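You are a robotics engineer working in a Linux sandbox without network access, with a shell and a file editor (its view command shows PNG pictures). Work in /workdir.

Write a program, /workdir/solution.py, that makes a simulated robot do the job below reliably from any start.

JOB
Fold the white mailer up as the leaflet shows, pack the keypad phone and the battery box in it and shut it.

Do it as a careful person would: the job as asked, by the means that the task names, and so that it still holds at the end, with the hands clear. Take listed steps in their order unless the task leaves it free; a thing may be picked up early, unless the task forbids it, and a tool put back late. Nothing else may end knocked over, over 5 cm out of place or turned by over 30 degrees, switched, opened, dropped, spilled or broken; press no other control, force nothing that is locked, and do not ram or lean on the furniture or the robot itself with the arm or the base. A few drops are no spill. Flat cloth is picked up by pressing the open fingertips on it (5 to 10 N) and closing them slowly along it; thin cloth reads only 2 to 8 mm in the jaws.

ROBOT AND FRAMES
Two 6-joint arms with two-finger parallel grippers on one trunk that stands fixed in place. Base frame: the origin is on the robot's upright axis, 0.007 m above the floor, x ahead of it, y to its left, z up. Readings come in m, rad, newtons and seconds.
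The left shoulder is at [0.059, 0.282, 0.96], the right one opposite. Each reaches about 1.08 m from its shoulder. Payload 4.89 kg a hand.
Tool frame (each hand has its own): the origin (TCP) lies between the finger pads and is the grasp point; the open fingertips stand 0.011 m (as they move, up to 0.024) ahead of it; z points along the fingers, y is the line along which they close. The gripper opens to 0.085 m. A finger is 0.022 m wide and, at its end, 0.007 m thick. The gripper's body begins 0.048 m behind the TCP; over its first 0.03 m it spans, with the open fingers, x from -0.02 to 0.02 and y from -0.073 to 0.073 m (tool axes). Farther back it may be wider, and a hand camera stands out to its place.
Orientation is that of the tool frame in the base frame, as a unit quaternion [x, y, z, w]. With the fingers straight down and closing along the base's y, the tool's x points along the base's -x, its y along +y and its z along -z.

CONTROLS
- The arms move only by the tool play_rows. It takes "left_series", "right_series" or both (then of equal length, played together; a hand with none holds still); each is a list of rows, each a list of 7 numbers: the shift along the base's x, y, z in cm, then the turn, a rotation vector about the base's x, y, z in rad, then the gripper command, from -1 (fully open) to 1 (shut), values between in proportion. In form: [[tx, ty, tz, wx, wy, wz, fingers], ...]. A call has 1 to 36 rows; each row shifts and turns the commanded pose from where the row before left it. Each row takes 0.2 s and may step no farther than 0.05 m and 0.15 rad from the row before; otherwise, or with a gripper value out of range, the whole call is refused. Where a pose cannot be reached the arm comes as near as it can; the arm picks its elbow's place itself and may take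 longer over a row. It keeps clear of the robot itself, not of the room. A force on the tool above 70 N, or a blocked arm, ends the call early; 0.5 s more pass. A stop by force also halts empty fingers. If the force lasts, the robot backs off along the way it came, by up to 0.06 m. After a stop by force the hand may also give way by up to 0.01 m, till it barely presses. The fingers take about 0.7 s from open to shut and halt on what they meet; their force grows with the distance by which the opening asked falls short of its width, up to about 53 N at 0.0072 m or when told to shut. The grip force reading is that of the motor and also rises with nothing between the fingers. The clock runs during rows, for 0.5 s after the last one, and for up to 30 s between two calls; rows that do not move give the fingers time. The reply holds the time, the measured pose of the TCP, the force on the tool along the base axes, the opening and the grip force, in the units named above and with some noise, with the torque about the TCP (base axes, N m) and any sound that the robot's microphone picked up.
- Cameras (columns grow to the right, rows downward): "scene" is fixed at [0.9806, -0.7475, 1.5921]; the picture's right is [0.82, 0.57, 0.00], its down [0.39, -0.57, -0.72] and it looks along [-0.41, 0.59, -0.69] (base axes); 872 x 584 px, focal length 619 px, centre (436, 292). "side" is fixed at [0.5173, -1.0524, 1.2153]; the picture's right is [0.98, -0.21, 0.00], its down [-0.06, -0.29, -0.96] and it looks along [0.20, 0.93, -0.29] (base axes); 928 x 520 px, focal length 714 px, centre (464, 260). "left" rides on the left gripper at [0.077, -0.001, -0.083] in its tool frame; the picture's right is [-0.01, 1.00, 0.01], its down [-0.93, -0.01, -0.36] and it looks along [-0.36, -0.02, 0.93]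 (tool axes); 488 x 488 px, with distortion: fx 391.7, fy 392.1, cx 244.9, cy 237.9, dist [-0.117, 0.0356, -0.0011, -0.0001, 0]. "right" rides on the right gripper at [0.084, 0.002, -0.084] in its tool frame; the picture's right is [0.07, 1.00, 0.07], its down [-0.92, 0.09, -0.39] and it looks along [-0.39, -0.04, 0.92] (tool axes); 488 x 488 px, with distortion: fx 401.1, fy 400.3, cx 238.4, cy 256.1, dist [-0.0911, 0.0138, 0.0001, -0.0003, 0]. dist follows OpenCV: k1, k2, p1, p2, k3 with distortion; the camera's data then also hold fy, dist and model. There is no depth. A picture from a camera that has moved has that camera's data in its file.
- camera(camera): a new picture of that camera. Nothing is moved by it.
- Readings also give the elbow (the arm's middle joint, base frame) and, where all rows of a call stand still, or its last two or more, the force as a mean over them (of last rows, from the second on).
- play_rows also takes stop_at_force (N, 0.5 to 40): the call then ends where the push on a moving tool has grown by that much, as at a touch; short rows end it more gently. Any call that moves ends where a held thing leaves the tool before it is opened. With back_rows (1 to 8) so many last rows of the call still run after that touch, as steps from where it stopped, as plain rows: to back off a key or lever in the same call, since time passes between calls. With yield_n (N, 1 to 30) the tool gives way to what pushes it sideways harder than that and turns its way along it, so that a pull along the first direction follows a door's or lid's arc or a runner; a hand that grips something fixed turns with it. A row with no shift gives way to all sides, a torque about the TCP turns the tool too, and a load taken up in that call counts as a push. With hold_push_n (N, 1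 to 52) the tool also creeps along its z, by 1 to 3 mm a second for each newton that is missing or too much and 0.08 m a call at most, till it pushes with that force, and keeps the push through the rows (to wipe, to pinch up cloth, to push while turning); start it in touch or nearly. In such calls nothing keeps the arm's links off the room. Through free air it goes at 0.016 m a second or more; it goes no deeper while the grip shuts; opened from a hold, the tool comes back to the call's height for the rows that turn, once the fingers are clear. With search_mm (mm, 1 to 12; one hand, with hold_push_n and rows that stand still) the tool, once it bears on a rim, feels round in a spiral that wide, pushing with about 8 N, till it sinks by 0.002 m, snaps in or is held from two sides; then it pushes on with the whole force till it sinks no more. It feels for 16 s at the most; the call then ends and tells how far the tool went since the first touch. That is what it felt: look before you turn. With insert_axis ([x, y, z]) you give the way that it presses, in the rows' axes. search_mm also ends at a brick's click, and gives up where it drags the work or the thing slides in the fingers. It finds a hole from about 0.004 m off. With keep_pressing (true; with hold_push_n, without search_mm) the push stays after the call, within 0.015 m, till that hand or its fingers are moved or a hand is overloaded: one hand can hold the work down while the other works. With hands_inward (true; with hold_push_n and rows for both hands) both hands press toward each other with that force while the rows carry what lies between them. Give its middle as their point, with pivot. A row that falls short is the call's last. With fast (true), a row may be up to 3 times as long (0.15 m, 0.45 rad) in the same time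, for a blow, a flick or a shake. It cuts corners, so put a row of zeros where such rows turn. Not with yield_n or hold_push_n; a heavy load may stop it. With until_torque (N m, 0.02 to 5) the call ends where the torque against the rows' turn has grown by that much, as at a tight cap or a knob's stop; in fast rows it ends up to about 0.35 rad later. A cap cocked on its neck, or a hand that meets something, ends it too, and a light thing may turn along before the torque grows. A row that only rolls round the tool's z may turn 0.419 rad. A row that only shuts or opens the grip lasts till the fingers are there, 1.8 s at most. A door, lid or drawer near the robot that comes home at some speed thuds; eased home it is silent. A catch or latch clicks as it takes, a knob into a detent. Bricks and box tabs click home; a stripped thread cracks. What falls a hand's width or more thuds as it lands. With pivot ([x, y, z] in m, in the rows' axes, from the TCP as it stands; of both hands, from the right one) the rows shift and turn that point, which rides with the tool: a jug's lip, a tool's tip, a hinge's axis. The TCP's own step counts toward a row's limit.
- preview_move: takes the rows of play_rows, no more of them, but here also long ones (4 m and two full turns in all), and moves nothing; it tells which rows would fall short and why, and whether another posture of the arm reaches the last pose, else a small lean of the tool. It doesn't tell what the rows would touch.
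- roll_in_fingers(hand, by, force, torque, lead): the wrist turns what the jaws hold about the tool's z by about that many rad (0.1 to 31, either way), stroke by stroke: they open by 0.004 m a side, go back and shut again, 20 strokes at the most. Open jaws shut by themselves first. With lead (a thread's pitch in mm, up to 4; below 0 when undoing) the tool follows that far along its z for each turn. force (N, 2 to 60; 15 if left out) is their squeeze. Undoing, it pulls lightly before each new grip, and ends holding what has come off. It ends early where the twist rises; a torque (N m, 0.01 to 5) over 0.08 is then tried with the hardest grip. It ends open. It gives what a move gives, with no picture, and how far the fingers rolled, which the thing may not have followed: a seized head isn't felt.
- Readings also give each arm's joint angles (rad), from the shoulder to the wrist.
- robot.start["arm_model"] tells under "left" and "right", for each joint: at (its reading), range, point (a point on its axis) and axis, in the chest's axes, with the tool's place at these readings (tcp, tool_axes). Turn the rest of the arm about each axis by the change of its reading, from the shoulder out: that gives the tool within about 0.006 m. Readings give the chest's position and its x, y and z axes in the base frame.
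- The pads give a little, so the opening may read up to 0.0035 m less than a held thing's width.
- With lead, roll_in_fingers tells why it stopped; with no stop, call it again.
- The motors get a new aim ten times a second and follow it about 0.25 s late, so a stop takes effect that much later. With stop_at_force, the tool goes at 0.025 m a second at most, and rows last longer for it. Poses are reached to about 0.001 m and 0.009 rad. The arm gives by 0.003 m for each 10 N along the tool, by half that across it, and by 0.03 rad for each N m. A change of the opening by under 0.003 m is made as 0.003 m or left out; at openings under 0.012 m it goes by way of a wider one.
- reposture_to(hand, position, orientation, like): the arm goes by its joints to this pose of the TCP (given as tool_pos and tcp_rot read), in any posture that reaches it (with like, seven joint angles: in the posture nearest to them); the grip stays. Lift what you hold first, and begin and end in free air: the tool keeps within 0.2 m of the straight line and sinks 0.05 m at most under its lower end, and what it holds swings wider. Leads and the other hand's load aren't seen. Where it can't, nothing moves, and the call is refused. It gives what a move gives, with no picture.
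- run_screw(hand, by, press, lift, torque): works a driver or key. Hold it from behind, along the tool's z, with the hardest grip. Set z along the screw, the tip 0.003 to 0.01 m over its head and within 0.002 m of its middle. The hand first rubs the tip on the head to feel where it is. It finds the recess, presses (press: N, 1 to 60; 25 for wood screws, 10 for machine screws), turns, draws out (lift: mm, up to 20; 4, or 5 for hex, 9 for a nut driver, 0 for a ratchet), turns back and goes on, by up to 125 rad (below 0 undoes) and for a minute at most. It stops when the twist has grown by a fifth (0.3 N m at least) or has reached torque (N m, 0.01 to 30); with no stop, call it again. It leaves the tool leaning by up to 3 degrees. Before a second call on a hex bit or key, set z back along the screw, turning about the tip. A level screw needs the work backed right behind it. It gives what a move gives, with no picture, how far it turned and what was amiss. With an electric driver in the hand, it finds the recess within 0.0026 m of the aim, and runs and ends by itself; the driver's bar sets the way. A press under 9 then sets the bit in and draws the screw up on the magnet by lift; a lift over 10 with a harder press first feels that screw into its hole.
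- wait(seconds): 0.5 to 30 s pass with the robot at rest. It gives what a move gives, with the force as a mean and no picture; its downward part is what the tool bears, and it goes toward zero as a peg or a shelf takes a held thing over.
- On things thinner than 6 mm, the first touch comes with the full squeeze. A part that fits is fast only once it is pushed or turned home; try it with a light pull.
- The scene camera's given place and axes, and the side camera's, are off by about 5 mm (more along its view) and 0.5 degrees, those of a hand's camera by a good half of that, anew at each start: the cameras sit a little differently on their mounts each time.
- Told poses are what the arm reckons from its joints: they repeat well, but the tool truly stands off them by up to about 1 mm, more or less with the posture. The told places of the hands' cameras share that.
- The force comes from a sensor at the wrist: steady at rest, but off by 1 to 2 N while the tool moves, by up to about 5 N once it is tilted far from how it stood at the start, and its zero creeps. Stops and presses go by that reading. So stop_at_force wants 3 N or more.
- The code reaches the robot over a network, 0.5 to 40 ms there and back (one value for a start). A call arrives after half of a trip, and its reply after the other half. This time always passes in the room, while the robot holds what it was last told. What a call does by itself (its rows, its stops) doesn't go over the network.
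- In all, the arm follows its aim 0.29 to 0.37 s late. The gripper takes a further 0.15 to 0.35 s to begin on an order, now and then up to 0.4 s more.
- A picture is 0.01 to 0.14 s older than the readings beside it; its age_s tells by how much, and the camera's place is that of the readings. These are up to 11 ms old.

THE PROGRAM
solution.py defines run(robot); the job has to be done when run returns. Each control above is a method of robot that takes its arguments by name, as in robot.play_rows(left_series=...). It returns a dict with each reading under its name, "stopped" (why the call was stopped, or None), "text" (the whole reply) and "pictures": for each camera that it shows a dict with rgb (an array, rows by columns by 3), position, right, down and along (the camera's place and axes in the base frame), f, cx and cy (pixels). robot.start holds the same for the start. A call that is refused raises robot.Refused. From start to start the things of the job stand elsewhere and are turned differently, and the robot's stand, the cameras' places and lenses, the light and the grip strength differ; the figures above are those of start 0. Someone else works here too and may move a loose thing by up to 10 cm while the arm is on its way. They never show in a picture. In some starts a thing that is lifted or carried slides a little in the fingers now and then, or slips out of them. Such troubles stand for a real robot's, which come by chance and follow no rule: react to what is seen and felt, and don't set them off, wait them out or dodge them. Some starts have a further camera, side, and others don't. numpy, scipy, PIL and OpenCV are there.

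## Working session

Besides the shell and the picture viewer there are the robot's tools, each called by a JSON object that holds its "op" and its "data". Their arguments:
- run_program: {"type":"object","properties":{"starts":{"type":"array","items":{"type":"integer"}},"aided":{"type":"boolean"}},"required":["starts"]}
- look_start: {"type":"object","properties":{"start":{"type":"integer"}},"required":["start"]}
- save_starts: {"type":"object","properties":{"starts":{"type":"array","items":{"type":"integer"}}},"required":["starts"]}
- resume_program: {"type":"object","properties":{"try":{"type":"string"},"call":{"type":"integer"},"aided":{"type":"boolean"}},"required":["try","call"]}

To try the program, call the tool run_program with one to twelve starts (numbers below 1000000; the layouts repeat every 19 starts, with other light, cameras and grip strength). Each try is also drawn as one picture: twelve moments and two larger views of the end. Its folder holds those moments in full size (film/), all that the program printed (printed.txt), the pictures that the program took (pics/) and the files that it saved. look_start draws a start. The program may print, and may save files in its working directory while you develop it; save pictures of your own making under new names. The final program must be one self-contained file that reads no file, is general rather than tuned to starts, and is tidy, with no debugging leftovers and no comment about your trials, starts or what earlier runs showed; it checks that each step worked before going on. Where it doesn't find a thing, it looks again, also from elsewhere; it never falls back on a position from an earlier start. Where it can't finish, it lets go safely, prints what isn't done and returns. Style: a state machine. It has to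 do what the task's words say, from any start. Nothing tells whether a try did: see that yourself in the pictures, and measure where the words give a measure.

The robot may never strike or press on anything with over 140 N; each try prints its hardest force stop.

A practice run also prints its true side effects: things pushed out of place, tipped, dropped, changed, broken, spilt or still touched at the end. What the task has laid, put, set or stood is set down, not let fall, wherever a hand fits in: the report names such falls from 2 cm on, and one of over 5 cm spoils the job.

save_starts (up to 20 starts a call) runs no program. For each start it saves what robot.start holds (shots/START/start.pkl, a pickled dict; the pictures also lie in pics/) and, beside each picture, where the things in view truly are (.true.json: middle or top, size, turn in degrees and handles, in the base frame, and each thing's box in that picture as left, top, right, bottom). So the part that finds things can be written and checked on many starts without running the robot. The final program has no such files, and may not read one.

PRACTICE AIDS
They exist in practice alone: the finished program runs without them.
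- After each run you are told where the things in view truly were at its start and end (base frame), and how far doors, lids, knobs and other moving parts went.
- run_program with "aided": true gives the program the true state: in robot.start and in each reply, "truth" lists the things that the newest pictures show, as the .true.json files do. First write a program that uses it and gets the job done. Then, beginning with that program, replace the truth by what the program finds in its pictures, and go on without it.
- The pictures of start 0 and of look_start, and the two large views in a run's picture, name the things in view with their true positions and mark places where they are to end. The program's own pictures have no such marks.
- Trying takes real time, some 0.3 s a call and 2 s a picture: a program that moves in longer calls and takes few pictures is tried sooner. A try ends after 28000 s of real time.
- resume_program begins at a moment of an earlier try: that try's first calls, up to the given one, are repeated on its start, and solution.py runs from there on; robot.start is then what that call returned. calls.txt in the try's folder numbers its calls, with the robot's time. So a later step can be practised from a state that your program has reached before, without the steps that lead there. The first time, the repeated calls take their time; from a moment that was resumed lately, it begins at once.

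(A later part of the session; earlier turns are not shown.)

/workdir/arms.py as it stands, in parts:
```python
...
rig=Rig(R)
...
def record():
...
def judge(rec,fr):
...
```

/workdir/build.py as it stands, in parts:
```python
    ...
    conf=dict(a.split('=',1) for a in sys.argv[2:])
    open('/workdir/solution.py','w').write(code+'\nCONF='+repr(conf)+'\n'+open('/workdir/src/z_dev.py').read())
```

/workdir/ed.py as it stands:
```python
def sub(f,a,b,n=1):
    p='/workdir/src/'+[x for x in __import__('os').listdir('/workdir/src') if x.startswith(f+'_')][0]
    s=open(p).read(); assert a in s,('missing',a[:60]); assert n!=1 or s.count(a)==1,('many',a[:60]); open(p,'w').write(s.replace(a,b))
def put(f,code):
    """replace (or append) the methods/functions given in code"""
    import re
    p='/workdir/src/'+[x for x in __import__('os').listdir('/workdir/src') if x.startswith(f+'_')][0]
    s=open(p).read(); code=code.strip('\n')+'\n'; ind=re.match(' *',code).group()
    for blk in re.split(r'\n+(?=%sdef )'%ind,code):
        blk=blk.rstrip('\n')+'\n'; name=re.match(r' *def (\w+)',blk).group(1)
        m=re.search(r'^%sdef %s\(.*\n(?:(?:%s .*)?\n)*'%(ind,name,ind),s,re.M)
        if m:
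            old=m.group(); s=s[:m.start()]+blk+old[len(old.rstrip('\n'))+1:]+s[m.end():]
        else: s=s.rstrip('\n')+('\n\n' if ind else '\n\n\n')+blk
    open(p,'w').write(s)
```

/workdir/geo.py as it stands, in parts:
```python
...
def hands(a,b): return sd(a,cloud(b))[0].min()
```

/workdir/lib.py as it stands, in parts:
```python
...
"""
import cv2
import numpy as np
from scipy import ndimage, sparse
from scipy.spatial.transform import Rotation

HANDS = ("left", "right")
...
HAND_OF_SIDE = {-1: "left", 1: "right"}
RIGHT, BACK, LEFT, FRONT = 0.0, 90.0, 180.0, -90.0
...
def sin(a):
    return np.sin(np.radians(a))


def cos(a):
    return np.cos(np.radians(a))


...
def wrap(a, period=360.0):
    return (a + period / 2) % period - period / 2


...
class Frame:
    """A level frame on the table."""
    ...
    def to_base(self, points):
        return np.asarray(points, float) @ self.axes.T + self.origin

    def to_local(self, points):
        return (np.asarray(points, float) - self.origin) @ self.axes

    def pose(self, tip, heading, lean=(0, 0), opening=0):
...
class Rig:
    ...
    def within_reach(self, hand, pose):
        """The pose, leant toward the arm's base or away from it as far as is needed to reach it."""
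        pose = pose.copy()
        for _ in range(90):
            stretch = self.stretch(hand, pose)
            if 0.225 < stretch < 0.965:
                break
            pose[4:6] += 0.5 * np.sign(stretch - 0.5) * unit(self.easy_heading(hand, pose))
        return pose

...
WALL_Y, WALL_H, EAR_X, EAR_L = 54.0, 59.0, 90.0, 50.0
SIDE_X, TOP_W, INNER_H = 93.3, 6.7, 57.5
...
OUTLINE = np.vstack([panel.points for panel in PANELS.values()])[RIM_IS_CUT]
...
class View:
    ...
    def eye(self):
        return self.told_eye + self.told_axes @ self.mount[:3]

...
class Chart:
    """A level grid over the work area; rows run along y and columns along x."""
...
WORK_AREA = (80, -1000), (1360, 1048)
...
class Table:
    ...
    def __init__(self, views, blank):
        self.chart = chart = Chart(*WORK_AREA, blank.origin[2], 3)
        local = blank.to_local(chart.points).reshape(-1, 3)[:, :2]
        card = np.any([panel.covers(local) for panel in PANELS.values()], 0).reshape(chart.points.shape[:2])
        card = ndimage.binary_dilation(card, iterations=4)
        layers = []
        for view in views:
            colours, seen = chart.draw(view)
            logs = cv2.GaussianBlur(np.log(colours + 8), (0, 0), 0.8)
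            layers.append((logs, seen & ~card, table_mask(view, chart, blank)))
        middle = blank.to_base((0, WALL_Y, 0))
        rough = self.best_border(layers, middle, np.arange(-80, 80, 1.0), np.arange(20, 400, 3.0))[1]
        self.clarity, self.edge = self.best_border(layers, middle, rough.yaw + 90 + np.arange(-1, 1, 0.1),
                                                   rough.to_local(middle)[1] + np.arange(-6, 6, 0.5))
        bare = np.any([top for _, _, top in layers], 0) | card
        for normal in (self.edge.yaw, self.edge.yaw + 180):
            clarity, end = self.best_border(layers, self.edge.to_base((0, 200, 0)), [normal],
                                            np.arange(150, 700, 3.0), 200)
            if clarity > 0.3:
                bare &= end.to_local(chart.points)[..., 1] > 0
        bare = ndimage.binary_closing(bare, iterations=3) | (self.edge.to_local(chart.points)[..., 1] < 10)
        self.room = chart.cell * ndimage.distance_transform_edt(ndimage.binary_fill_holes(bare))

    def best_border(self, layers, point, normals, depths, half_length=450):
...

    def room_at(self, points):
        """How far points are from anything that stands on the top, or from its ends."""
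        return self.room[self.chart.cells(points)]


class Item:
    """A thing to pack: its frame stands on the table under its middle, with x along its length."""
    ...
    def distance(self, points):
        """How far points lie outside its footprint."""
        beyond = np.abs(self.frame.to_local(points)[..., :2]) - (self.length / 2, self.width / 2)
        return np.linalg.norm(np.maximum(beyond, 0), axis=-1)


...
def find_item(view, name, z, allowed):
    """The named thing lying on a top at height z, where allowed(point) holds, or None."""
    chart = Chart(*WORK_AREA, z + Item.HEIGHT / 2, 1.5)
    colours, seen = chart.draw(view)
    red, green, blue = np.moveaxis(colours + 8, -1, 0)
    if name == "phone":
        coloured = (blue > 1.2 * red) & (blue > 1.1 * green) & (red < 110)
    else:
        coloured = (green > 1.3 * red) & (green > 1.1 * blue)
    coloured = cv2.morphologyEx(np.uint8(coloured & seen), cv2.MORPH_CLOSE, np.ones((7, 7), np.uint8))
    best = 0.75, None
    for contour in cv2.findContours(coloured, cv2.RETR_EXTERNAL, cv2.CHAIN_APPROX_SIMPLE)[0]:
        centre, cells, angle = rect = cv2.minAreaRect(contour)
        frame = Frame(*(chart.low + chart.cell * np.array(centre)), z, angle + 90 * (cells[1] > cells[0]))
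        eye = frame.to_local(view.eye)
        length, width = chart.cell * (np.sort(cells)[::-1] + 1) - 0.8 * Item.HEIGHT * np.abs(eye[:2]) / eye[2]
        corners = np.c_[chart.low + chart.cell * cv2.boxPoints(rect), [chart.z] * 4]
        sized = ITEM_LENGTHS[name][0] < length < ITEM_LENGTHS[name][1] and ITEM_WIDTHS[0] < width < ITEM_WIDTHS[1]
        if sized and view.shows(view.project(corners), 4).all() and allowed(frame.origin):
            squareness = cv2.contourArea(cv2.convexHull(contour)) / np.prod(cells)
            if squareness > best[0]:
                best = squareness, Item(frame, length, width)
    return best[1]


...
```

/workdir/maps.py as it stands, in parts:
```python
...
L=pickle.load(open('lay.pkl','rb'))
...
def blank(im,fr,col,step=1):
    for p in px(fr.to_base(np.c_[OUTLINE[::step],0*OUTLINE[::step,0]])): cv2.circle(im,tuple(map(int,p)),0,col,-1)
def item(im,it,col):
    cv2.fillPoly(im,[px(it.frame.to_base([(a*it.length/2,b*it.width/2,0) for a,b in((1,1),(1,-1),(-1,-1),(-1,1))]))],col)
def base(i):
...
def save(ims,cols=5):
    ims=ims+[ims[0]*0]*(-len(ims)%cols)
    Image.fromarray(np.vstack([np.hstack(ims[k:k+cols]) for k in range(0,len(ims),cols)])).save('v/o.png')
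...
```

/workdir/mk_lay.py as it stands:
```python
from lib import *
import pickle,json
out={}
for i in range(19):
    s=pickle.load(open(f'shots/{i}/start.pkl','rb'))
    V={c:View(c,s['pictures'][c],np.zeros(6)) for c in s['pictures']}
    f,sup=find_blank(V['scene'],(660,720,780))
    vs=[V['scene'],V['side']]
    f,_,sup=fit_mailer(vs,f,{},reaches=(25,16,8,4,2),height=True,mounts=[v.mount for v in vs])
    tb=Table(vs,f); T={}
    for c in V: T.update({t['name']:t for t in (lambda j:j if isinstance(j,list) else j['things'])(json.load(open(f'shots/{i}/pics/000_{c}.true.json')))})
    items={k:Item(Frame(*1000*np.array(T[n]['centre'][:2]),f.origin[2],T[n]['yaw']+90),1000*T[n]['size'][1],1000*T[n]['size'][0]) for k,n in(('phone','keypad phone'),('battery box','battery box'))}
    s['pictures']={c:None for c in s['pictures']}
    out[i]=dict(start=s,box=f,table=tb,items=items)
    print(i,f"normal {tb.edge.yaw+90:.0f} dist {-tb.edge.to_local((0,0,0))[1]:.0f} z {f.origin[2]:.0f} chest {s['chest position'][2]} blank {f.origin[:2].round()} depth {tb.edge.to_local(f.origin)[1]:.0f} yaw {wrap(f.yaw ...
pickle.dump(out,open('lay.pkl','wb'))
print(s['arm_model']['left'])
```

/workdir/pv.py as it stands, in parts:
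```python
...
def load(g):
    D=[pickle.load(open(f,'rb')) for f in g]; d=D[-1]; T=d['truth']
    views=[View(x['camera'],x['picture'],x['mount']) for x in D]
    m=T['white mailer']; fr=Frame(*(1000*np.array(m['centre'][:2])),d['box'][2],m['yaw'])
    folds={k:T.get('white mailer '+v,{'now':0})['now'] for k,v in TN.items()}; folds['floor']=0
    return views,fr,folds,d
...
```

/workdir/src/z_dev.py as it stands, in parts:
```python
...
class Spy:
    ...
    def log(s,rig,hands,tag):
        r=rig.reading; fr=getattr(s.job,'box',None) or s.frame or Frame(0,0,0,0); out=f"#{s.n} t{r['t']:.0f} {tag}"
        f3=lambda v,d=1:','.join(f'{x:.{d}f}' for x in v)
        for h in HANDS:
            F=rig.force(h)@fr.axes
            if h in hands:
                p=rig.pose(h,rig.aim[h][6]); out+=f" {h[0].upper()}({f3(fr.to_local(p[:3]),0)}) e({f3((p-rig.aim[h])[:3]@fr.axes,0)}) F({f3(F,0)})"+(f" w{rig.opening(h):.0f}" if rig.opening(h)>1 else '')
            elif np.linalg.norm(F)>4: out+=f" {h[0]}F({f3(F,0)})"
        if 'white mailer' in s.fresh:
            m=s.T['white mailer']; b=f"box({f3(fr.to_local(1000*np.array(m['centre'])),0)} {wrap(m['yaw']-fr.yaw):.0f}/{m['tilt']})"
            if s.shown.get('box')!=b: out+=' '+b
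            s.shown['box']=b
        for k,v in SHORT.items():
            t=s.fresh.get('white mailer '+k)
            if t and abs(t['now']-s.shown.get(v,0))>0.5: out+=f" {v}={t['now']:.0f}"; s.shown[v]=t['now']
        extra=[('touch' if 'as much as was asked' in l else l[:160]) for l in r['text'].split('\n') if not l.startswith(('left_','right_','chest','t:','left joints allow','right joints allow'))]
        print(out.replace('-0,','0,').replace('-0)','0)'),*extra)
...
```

```bash
cd /workdir && awk '/== roll_side/{p=1} /== fold_wing/{p=0} p' runs/044_start6/log.txt | cut -c1-200
```

```text
== roll_side
#116 t237 let_go L(-39,-4,18) e(0,1,0) F(-1,0,-1) box(0,1,1 1/0)
#117 t239 grip_front L(-45,-59,74) e(0,1,-1) F(-1,0,0) w32
#118 t242 grip_front L(-45,-53,29) e(0,1,-1) F(0,-1,0) w3 box(-1,0,1 -0/0) F=90 B=77 L=1
#119 t244 roll_side R(175,95,122) e(0,0,0) F(1,0,0)
#120 t248 roll_side R(112,53,122) e(0,1,0) F(1,1,0) box(-1,0,2 -0/1) F=91 B=92 L=4 rw=5
#121 t249 roll_side R(190,96,122) e(0,1,0) F(1,0,0) box(-1,0,1 -0/0) F=90 B=83 L=1 rw=2
#122 t252 roll_side L(-45,-42,56) e(0,1,-1) F(0,0,0) w3 R(205,-83,10) e(0,0,0) F(-1,0,-2) box(-2,2,15 1/15) B=79
#123 t253 roll_side R(206,-48,10) e(0,0,0) F(-1,0,-2)
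#124 t255 roll_side L(-45,-52,30) e(0,2,0) F(0,2,2) w3 box(-2,2,2 1/0) ro=8 rt=3 ri=2
#125 t260 roll_side R(47,10,77) e(0,0,0) F(1,1,0) box(-2,0,1 1/0) rbe=94 lo=1 ro=90 rt=65 ri=15
#126 t262 roll_side R(73,12,72) e(0,0,0) F(0,0,-1) w56 box(-1,0,1 -0/0) rbe=92 ro=85 rt=78 ri=11
#127 t265 press_on R(75,12,29) e(0,0,0) F(-1,0,0) w39 L=1 rbe=94 ro=90 rt=71 ri=70
#128 t266 press_on R(80,12,26) e(-1,0,0) F(-1,0,0) w28 rbe=90 ro=89 rt=70 ri=86
#129 t267 press_on R(84,12,27) e(-1,0,-1) F(-1,0,-1) w19 box(0,1,2 -0/1) B=80 rfe=90 rt=68 ri=99
#130 t269 press_on R(87,12,30) e(-1,0,0) F(-2,1,-4) w14 box(0,0,2 -0/1) ro=90 rt=67 ri=106
#131 t270 press_on R(89,13,31) e(-1,1,-1) F(-2,1,-5) w9 box(0,1,3 -0/1) B=81 lo=1 rt=68 ri=112
#132 t273 press_on R(89,12,10) e(-1,0,20) F(6,0,49) w10 box(-1,0,1 -0/0) B=82 ro=90 rt=75 ri=105
#133 t275 press_on L(-45,-54,29) e(0,0,-1) F(0,0,0) w30 rF(6,-1,46) B=83 rt=83 ri=97 heard: click, click
#134 t277 press_on L(-45,-53,79) e(0,1,-1) F(-1,0,0) w30 rF(6,-1,45) B=88 rt=87 ri=93
#135 t281 roll_side L(-20,-12,139) e(0,1,-1) F(-1,-1,0) rF(6,0,45) rt=88 ri=92
#136 t285 roll_side L(-20,111,120) e(0,0,0) F(0,-2,1) rF(5,0,45) B=84 L=-40
#137 t288 roll_side L(-180,-70,200) e(0,0,0) F(-1,0,0) rF(6,1,45) B=87 L=-20 rt=89 ri=92
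#138 t289 press_on R(90,12,10) e(0,0,-1) F(-1,0,-2) w10 box(0,0,2 1/0)
#139 t291 press_on R(89,12,11) e(0,0,0) F(0,1,-2) w30 box(0,0,1 1/0) ro=90 rt=88
#140 t292 press_on R(90,12,80) e(0,0,-1) F(-1,0,-2) w30
#141 t295 step_aside R(179,-70,199) e(-1,0,-1) F(1,0,-1) lo=1
0.48209825145711904 -19.251395729066072
== roll_side
#146 t298 grip_front R(45,-60,74) e(0,0,-1) F(0,1,0) w32 box(0,-1,1 1/0)
#147 t302 grip_front R(44,-54,30) e(-1,0,0) F(0,1,0) w3 box(0,-1,1 -0/0)
#148 t305 roll_side L(-205,-82,9) e(0,1,-1) F(0,0,0) R(45,-43,56) e(0,0,-1) F(0,0,-1) w3 box(0,2,15 -0/15)
#149 t306 roll_side L(-206,-47,10) e(0,1,0) F(0,-1,0)
#150 t308 roll_side R(45,-54,29) e(0,0,-1) F(-1,2,1) w3 box(1,1,1 -1/0) lo=9 lt=3 li=3
#151 t313 roll_side L(-47,10,77) e(0,0,0) F(-2,0,2) box(1,0,1 -0/0) lo=90 lt=68 li=13
#152 t315 roll_side L(-73,12,72) e(0,0,0) F(0,-1,2) w56 lo=85 lt=80 li=10
#153 t318 press_on L(-76,12,30) e(0,0,1) F(-2,0,2) w39 B=88 lfe=91 lbe=91 lo=89 lt=98 li=41
#154 t319 press_on L(-81,12,27) e(0,0,0) F(0,0,3) w28 lfe=90 li=56
#155 t320 press_on L(-84,12,28) e(1,0,0) F(1,0,0) w23 box(-1,0,2 -0/0) lfe=89 lbe=89 lt=96 li=65
#156 t322 press_on L(-87,12,30) e(0,0,0) F(2,0,0) w17 lt=79 li=90
#157 t323 press_on L(-90,12,32) e(0,0,-1) F(-1,0,-3) w10 box(0,1,3 -0/1) lo=90 lt=74 li=106
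#158 t326 press_on L(-90,13,9) e(0,1,19) F(1,-9,43) w9 box(1,0,1 -0/0) B=89 lt=92 li=88 heard: click, click
#159 t327 press_on L(-90,13,9) e(0,1,-2) F(0,-1,-1) w10 box(0,1,1 -0/0)
#160 t329 press_on L(-90,12,10) e(0,0,-1) F(0,0,0) w30 box(1,0,1 -0/0) lt=91
#161 t330 press_on L(-90,12,80) e(0,0,-1) F(0,0,0) w30 L=-19
#162 t333 step_aside L(-180,-70,199) e(0,0,-1) F(-1,0,0)
#163 t335 press_on R(45,-54,29) e(0,0,-1) F(0,0,-1) w30
#164 t336 press_on R(45,-54,79) e(0,0,-1) F(0,0,0) w30
#165 t340 roll_side R(179,-70,199) e(-1,0,-1) F(0,1,0)
0.439312567132116 -19.32961072799714
== pack
#170 t342 pick L(-275,-45,207) e(0,1,0) F(0,0,0) w85 box(0,0,1 -0/0)
[630.9 305.9 734.2] 122.82853698730469 120.33500549458624 49.51196010770704
#172 t345 pick L(-284,-26,89) e(0,0,-1) F(0,0,0) w85
[630.6 304.9 734.2] 122.73522567749023 118.18493771107073 52.97288088159823
#174 t346 pick L(-283,-26,3) e(0,0,-1) F(0,0,0) w80
#175 t348 grip_gently L(-283,-25,4) e(0,0,0) F(0,-1,-1) w59
58.97288088159823 59.1 0.1
#176 t349 grip_gently L(-283,-25,3) e(0,0,-1) F(0,-1,-1) w56
55.772880881598226 55.9 0.0
#177 t351 grip_gently L(-283,-26,3) e(0,0,-1) F(0,0,0) w53
52.57288088159822 53.1 0.0
#178 t352 grip_gently L(-283,-25,3) e(0,0,-1) F(0,0,-1) w51
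49.37288088159822 50.8 7.0
#179 t353 pick L(-283,-26,19) e(0,0,0) F(0,0,-2) w51
#180 t357 pack L(0,-2,44) e(0,0,-1) F(0,0,-1) w51
#181 t360 pack L(0,-3,18) e(0,0,-1) F(0,0,-2) w51
#182 t361 press_on L(0,-3,20) e(0,0,0) F(1,0,-1) w58 box(-1,2,1 -0/0)
#183 t363 pack L(-20,-2,150) e(0,1,0) F(1,0,0) w85
(array([ 0.8, -1.8,  3. ]), -180.54230326436146, np.float64(118.14689047327346), np.float64(53.67862525810797))
#185 t367 step_aside L(-200,-40,270) e(0,0,0) F(-1,0,0)
#186 t369 pick R(309,179,207) e(0,0,0) F(0,1,0) w85
[ 632.7 -319.1  734.2] 124.38034439086914 87.85773305838606 55.11523104492916
#188 t372 pick R(298,200,89) e(0,0,-1) F(0,0,0) w85
[ 632.1 -320.7  734.2] 124.38034439086914 88.8527697051429 57.304028275934776
#190 t373 pick R(300,200,4) e(0,0,0) F(0,0,0) w80
#191 t375 grip_gently R(300,200,4) e(0,0,0) F(-1,0,0) w63
63.304028275934776 63.3 0.0
#192 t376 grip_gently R(300,200,4) e(0,0,0) F(0,0,0) w60
60.10402827593477 60.5 0.0
#193 t378 grip_gently R(300,200,4) e(0,0,0) F(0,1,0) w57
56.90402827593477 57.3 0.0
#194 t379 grip_gently R(300,200,3) e(0,0,-1) F(0,1,0) w54
53.70402827593477 54.5 0.1
#195 t380 grip_gently R(300,200,4) e(0,0,0) F(0,1,0) w52
50.504028275934765 52.0 6.2
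#196 t381 pick R(300,200,19) e(0,0,0) F(0,0,-1) w52
#197 t388 pack R(0,-4,46) e(0,-1,1) F(0,0,-1) w52
#198 t390 pack R(0,-3,22) e(0,-1,0) F(0,1,0) w52 touch
#199 t391 press_on R(0,-3,24) e(0,-1,0) F(0,1,0) w60
#200 t393 pack R(20,-3,150) e(0,0,0) F(-1,0,0) w85
(array([ 0.9, -3. , 20. ]), -180.25182932637318, np.float64(89.41031297071018), np.float64(57.61852700291432))
#202 t397 step_aside R(200,-41,269) e(0,-1,-1) F(1,0,0)
0.7136706135629709 -19.15140641695928
```

```bash
cd /workdir && cp -r src src_v4
cat > src/e_plan.py <<'E'


# ---------------------------------------------------------------- where to work
# Two shut fingertips in opposite inner corners cage the flat blank, so that it follows the hands.
# Where only one hand reaches it, that hand drags it by its middle.

CAGE_CORNER = np.array([145.0, 66.5])
CAGES = [np.array(signs) for signs in ((1, 1), (1, -1), (-1, 1), (-1, -1))]
BLANK_MIDDLE = 0.0, 60.0
UPRIGHT_REACH = 340.0, 890.0
ELBOW_ROOM = np.vstack([OUTLINE[::5], [(side * x, y) for side in (-1, 1) for x, y in (
    (20, -170), (60, -170), (170, -115), (215, -115), (215, -80), (170, 90), (210, 90))]])


def distance_to_segment(points, a, b):
    run = b - a
    share = np.clip(((points - a) * run).sum(-1) / (run * run).sum(-1), 0, 1)
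    return np.linalg.norm(points - a - share[..., None] * run, axis=-1)


def shortfall(values, least):
    """The squares by which values fall short of a bound, summed over the last axis."""
    return (np.maximum(least - values, 0) ** 2).sum(-1)


class Places:
    """An array of places for the mailer on the table, and how well they suit the arms."""

    def __init__(self, x, y, yaw, table, arm_base):
        self.x, self.y, self.yaw = (np.asarray(values)[..., None] for values in (x, y, yaw))
        self.table, self.arm_base = table, arm_base

    def points(self, local):
        x, y = np.transpose(local)
        c, s = cos(self.yaw), sin(self.yaw)
        return np.stack([self.x + c * x - s * y, self.y + s * x + c * y], -1)

    def span(self, side, local):
        return np.linalg.norm(self.points(local) - self.arm_base[HAND_OF_SIDE[side]], axis=-1)

    def depth(self, local):
        return self.table.depth(self.points(local))

    def crowding(self, local, distance):
        """How much too near the points come to a thing, given the function for the distance from it."""
        return shortfall(distance(self.points(local)).min(-1, keepdims=True), 25)

    def strain(self, lead):
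        """How awkward the folding is, with the hand on the lead side raising the lid."""
        askew = np.abs(wrap(self.yaw[..., 0] - FRONT))
        underfoot = [(x, y) for x in (-SIDE_X, SIDE_X) for y in (-WALL_Y, WALL_Y)] + [(lead * 26, -125), (-lead * 175, 10)]
        strain = (askew / 4) ** 2 + 2 * np.maximum(askew - 12, 0) ** 2 + shortfall(self.depth(underfoot), 45) / 3
        strain += shortfall(-self.span(lead, [(lead * 233, 236)]), -850) / 20
        strain += self.crowding([(lead * x, 250) for x in (150, 200, 250, 300)], self.table.room_at) / 4
        for side in (-1, 1):
            strain += shortfall(-self.span(side, [(side * 75, 177)]), -820) / 20
            strain += shortfall(self.span(side, [(side * 205, -254), (side * 80, -300)]), 350) / 20
        return strain

    def can_cage(self, cage):
        tips = {side: self.points([side * cage * CAGE_CORNER])[..., 0, :] for side in (-1, 1)}
        able = tips[-1][..., 1] > tips[1][..., 1] - 100
        for side, hand in HAND_OF_SIDE.items():
            span = np.linalg.norm(tips[side] - self.arm_base[hand], axis=-1)
            able &= (span > UPRIGHT_REACH[0]) & (span < UPRIGHT_REACH[1]) & (self.table.depth(tips[side]) > 22)
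            able &= distance_to_segment(tips[-side], self.arm_base[hand], tips[side]) > 210
        return able

    def can_drag(self):
        return np.minimum(*(self.span(side, [BLANK_MIDDLE]) for side in (-1, 1)))[..., 0] < UPRIGHT_REACH[1] + 60


def plan_slide(blank, table, items, arm_base):
    """The cheapest way to a good working place: the names of the things to be cleared off it, and its legs.

    A leg is a cage, given by the signs of the right hand's corner (None for a drag), and a list of frames.
    """
    axes = [start + step * np.arange(min(0, (low - start) // step), max(0, (high - start) // step) + 1)
            for start, step, low, high in ((blank.origin[0], 20, 380, 860), (blank.origin[1], 20, -400, 400),
                                           (blank.yaw, 7.5, blank.yaw, blank.yaw + 355))]
    grid = np.meshgrid(*axes, indexing="ij")
    places = Places(*grid, table, arm_base)
    grips = [*CAGES, None]
    node = np.arange((len(grips) + 1) * grid[0].size).reshape(-1, *grid[0].shape)
    free = node[-1]
    first = free[tuple(np.abs(axis - start).argmin() for axis, start in zip(axes, (*blank.origin[:2], blank.yaw)))]

    links = []
    for layer, cage in zip(node, grips):
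        able = (places.can_drag() if cage is None else places.can_cage(cage))
        links.append((layer[able], free[able], np.zeros(able.sum())))
        for axis in range(2 if cage is None else 3):
            both = able & np.roll(able, 1, axis) & ((axis == 2) | (np.indices(able.shape)[axis] > 0))
            links.append((layer[both], np.roll(layer, 1, axis)[both], np.full(both.sum(), 8 if cage is None else 1)))
    tails, heads, lengths = map(np.concatenate, zip(*links))

    distances = {None: table.room_at, **{name: item.distance for name, item in items.items()}}
    passing = {name: places.crowding(OUTLINE[::6], distance) / 4 for name, distance in distances.items()}
    staying = {name: places.crowding(ELBOW_ROOM, distance) for name, distance in distances.items()}
    passing[None] += 1 + shortfall(places.depth([BLANK_MIDDLE]), 80) / 100
    staying[None] += np.minimum(places.strain(-1), places.strain(1))
    plans = []
    for cleared in itertools.chain(*(itertools.combinations(items, count) for count in range(len(items) + 1))):
        toll, stay = (sum(costs[name] for name in costs if name not in cleared).ravel() for costs in (passing, staying))
        tolls = lengths * (toll[tails % free.size] + toll[heads % free.size]) / 2 + 25 * (lengths == 0)
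        graph = sparse.csr_matrix((tolls, (tails, heads)), shape=(node.size, node.size))
        cost, before = sparse.csgraph.dijkstra(graph, False, first, return_predecessors=True)
        total = cost[free.ravel()] + stay + 70 * len(cleared)
        plans.append((total.min(), cleared, free.flat[total.argmin()], before))
    _, cleared, at, before = min(plans, key=lambda plan: plan[0])

    path = []
    while at >= 0:
        layer, *cell = np.unravel_index(at, node.shape)
        x, y, yaw = (axis[k] for axis, k in zip(axes, cell))
        path.insert(0, (layer, Frame(x, y, blank.origin[2], yaw)))
        at = before[at]
    return cleared, [(grips[layer], [frame for _, frame in steps])
                     for layer, steps in itertools.groupby(path, lambda step: step[0]) if layer < len(grips)]


def free_spot(item, others, frames, table, arm_base):
    """The nearest spot in easy reach of an arm where a thing is clear of the others and of the mailer's frames."""
    spots = Chart(*WORK_AREA, item.frame.origin[2], 15).points.reshape(-1, 3)
    taken = np.vstack([frame.to_base(share * np.c_[ELBOW_ROOM, np.zeros(len(ELBOW_ROOM))])
                       for frame in frames for share in (0.3, 0.6, 1)])
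    gaps = [cKDTree(taken).query(spots)[0], table.room_at(spots), table.depth(spots) + 20,
            *(other.distance(spots) for other in others)]
    span = np.linalg.norm(spots[:, None, :2] - arm_base, axis=-1)
    cost = shortfall(np.transpose(gaps), item.length / 2 + 45) + np.linalg.norm(spots - item.frame.origin, axis=1)
    return spots[np.argmin(cost + shortfall(span, UPRIGHT_REACH[0]) + shortfall(-span, 30 - UPRIGHT_REACH[1]))]
E
cat > /tmp/e.py <<'E'
from ed import *
sub('a','import cv2\n','import itertools\nfrom collections import Counter\n\nimport cv2\n')
sub('a','from scipy.spatial.transform','from scipy.spatial import cKDTree\nfrom scipy.spatial.transform')
sub('a','0.225 < stretch < 0.965','0.225 < stretch < 0.98')
sub('a','''        return (np.asarray(points, float) - self.origin) @ self.axes
''','''        """The level coordinates of points."""
        return (np.asarray(points, float)[..., :2] - self.origin[:2]) @ self.axes[:2, :2]
''')
sub('d','''        self.room = chart.cell * ndimage.distance_transform_edt(ndimage.binary_fill_holes(bare))
''','''        bare = ndimage.binary_fill_holes(bare)
        self.room = chart.cell * (ndimage.distance_transform_edt(bare) - ndimage.distance_transform_edt(~bare))
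''')
sub('d','''        local = blank.to_local(chart.points).reshape(-1, 3)[:, :2]''','''        local = blank.to_local(chart.points).reshape(-1, 2)''')
sub('d','''(self.edge.to_local(chart.points)[..., 1] < 10)''','''(self.depth(chart.points) < 10)''')
sub('d','''    def room_at(self, points):''','''    def depth(self, points):
        """How far points lie behind the near edge."""
        return self.edge.to_local(points)[..., 1]

    def room_at(self, points):''')
sub('d','np.abs(self.frame.to_local(points)[..., :2])','np.abs(self.frame.to_local(points))')
sub('d','''        eye = frame.to_local(view.eye)
        length, width = chart.cell * (np.sort(cells)[::-1] + 1) - 0.8 * Item.HEIGHT * np.abs(eye[:2]) / eye[2]
''','''        slant = np.abs(frame.to_local(view.eye)) / (view.eye[2] - z)
        length, width = chart.cell * (np.sort(cells)[::-1] + 1) - 0.8 * Item.HEIGHT * slant
''')
s=open('/workdir/src/z_dev.py').read()
s=s.replace("fr.to_local(p[:3])","(p[:3]-fr.origin)@fr.axes").replace("fr.to_local(1000*np.array(m['centre']))","(1000*np.array(m['centre'])-fr.origin)@fr.axes")
open('/workdir/src/z_dev.py','w').write(s)
E
python3 /tmp/e.py && python3 build.py && python3 mk_lay.py >/dev/null && cat > t_plan.py <<'E'
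from maps import *
import time
ims=[]
for i in map(int,sys.argv[1:]) if sys.argv[1:] else range(19):
    l=L[i]; im,rig=base(i); t=time.time(); items=dict(l['items'])
    cl,legs=plan_slide(l['box'],l['table'],items,rig.arm_base); t=time.time()-t
    frames=[l['box']]+[f for _,fr in legs for f in fr]; g=frames[-1]
    for f in frames[::2]: blank(im,f,(0,200,255),6)
    blank(im,g,(255,0,0))
    for n in cl:
        it=items[n]; h=min(HANDS,key=lambda h:np.linalg.norm(it.frame.origin[:2]-rig.arm_base[h]))
        s=free_spot(it,[v for k,v in items.items() if k!=n],frames,l['table'],rig.arm_base[h]); items[n]=Item(Frame(*s,it.frame.yaw),it.length,it.width); item(im,items[n],(255,0,255))
    P=Places(*g.origin[:2],g.yaw,l['table'],rig.arm_base)
    print(i,cl,[('d' if c is None else 'c')+str(len(fr)) for c,fr in legs],g.origin[:2].round(),round(wrap(g.yaw)),'strain',[int(P.strain(s)) for s in(-1,1)],'far',[int(P.span(s,[(s*75,177)])[0]) for s in(-1,1)],'depth',int(P.depth([(93,-54),(26,-125)]).min()),f'{t:.1f}s')
    ims.append(im)
save(ims)
E
python3 t_plan.py
```

```text
0 ('battery box',) ['c10'] [617.  83.] -96 strain [1670, 14] far [792, 833] depth 44 1.4s
1 ('phone',) ['d4', 'c19'] [617. -69.] -83 strain [968, 3] far [824, 799] depth 73 1.2s
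2 () ['c10'] [634.  40.] -97 strain [3116, 5] far [825, 825] depth 50 1.3s
3 ('battery box',) ['c21', 'c26', 'c4'] [ 473. -410.] -66 strain [991, 1049] far [879, 605] depth 53 1.4s
4 () ['c6', 'c8'] [633. 154.] -108 strain [3003, 148] far [803, 847] depth 45 1.1s
5 ('phone',) ['d4', 'c21', 'c26'] [ 556. -316.] -70 strain [976, 870] far [878, 694] depth 30 1.6s
6 () ['c9'] [544.  12.] -72 strain [91, 2211] far [690, 792] depth 78 1.5s
7 ('phone',) ['d3', 'c7', 'c19'] [625.  14.] -90 strain [240, 0] far [813, 823] depth 50 1.3s
8 ('phone',) ['c19', 'c24'] [565. -23.] -100 strain [2575, 39] far [798, 727] depth 78 1.4s
9 () ['c5'] [616.  58.] -95 strain [3665, 2] far [798, 823] depth 53 1.4s
10 () ['c19', 'd2', 'c14'] [648. 130.] -101 strain [2272, 125] far [816, 868] depth 43 1.3s
11 ('phone',) ['c12', 'c9'] [640.  85.] -100 strain [3396, 35] far [820, 843] depth 42 1.4s
12 ('battery box',) ['c28'] [612. -22.] -85 strain [441, 1] far [803, 809] depth 48 1.3s
13 ('phone',) ['c22'] [537. -28.] -105 strain [3444, 98] far [790, 685] depth 102 1.3s
14 ('phone',) ['c28'] [555. -56.] -101 strain [591, 151] far [811, 702] depth 100 1.4s
15 () ['c20', 'c15'] [600.  -5.] -90 strain [2535, 0] far [798, 792] depth 51 1.3s
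16 () ['c9'] [630. 218.] -110 strain [2690, 348] far [785, 873] depth 55 1.2s
17 ('phone',) ['c32', 'c16'] [581. -42.] -99 strain [6786, 45] far [821, 737] depth 105 1.4s
18 () ['c13', 'c6'] [619.  71.] -98 strain [2742, 4] far [802, 824] depth 49 1.3s
```

View /workdir/v/o.png

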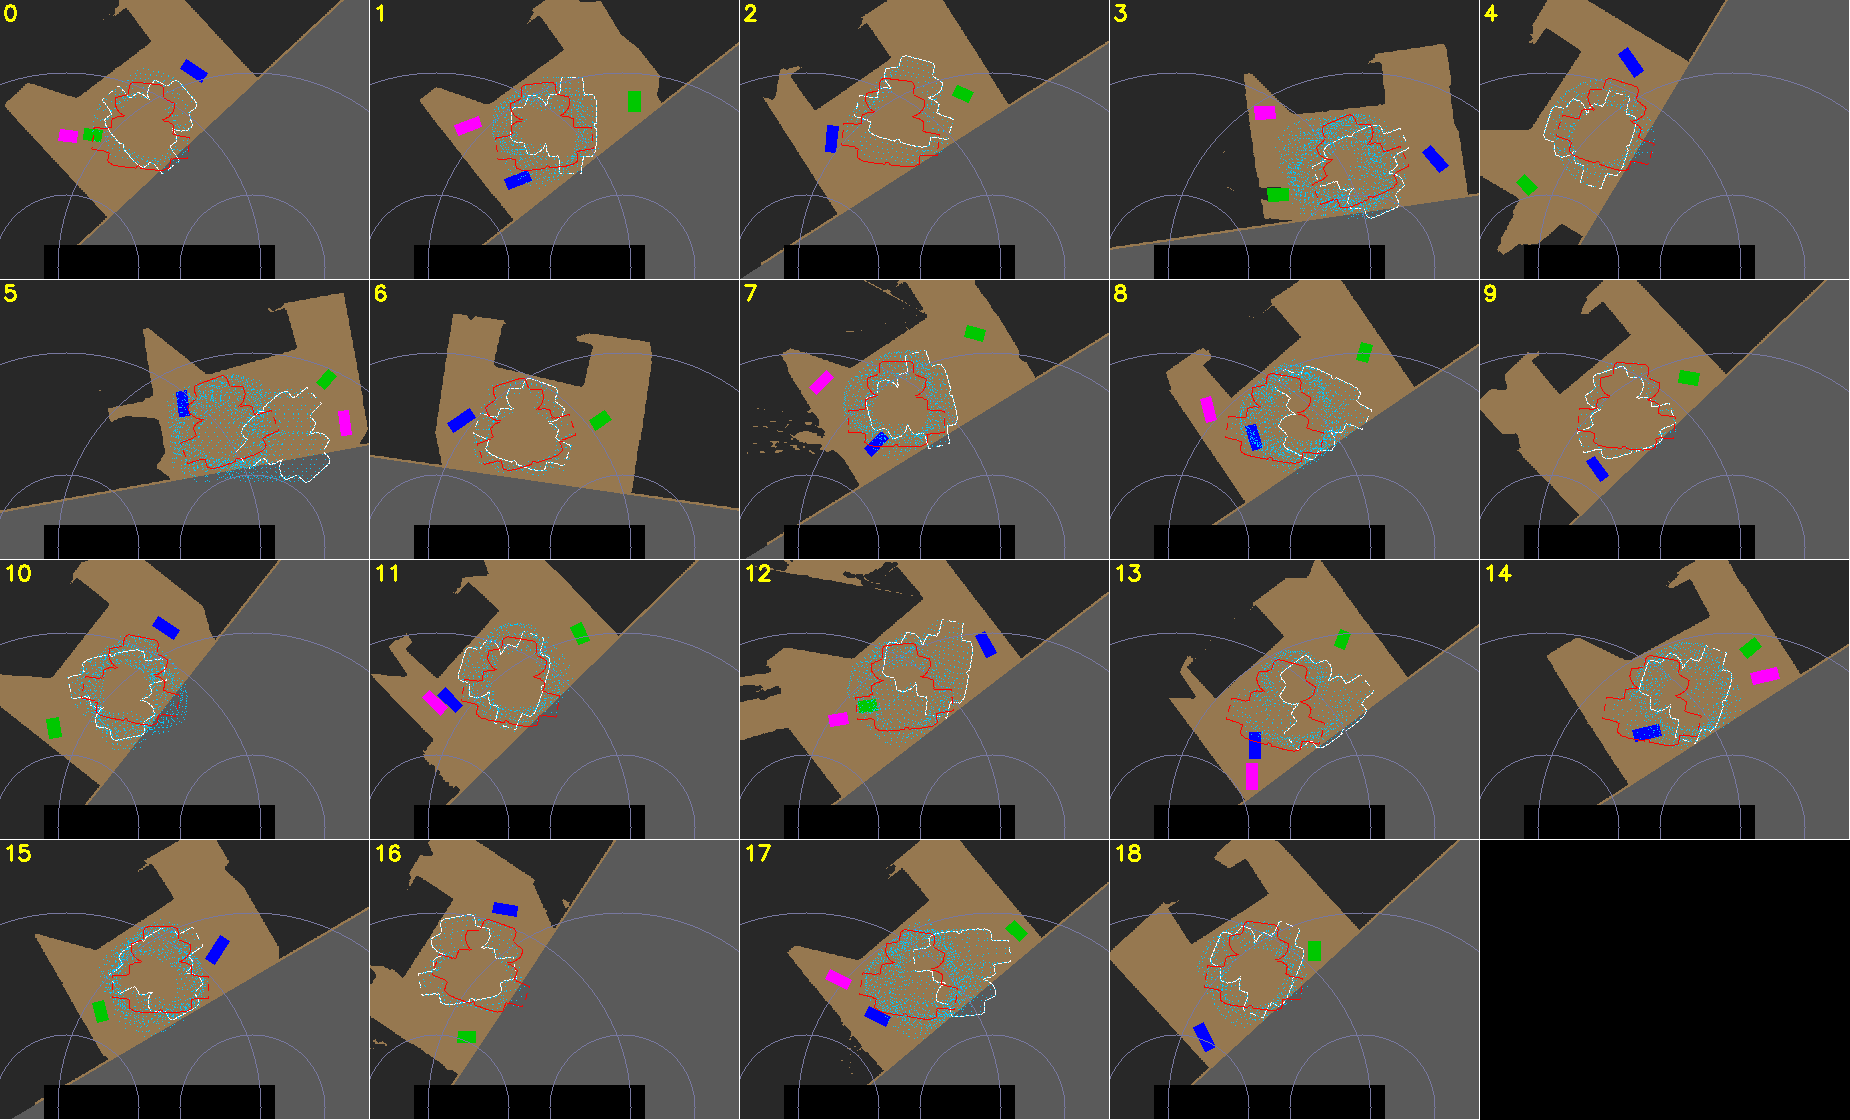

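```bash
cd /workdir && python3 - <<'E'
from PIL import Image
import numpy as np
ims=[np.array(Image.open(f'shots/{i}/pics/000_{c}.png').convert('RGB').resize((640,400))) for i in (3,5,14) for c in('scene','side')]
Image.fromarray(np.vstack([np.hstack(ims[k:k+2]) for k in (0,2,4)])).save('v/o.png')
import json
for i in (3,5):
  T={}
  for c in('scene','side'):
    j=json.load(open(f'shots/{i}/pics/000_{c}.true.json')); T.update({t['name']:t for t in (j if isinstance(j,list) else j['things'])})
  print(i,[(n,t.get('centre'),t.get('size')) for n,t in T.items() if 'mailer' not in n])
E
```

```text
3 [('keypad phone', [0.547, -0.746, 0.752], [0.05, 0.119, 0.016]), ('battery box', [0.386, -0.04, 0.753], [0.056, 0.091, 0.019]), ('light switch rocker', [0.945, -0.063, 1.196], None)]
5 [('keypad phone', [0.706, -0.107, 0.739], [0.046, 0.109, 0.016]), ('battery box', [0.815, -0.754, 0.74], [0.049, 0.079, 0.019])]
```

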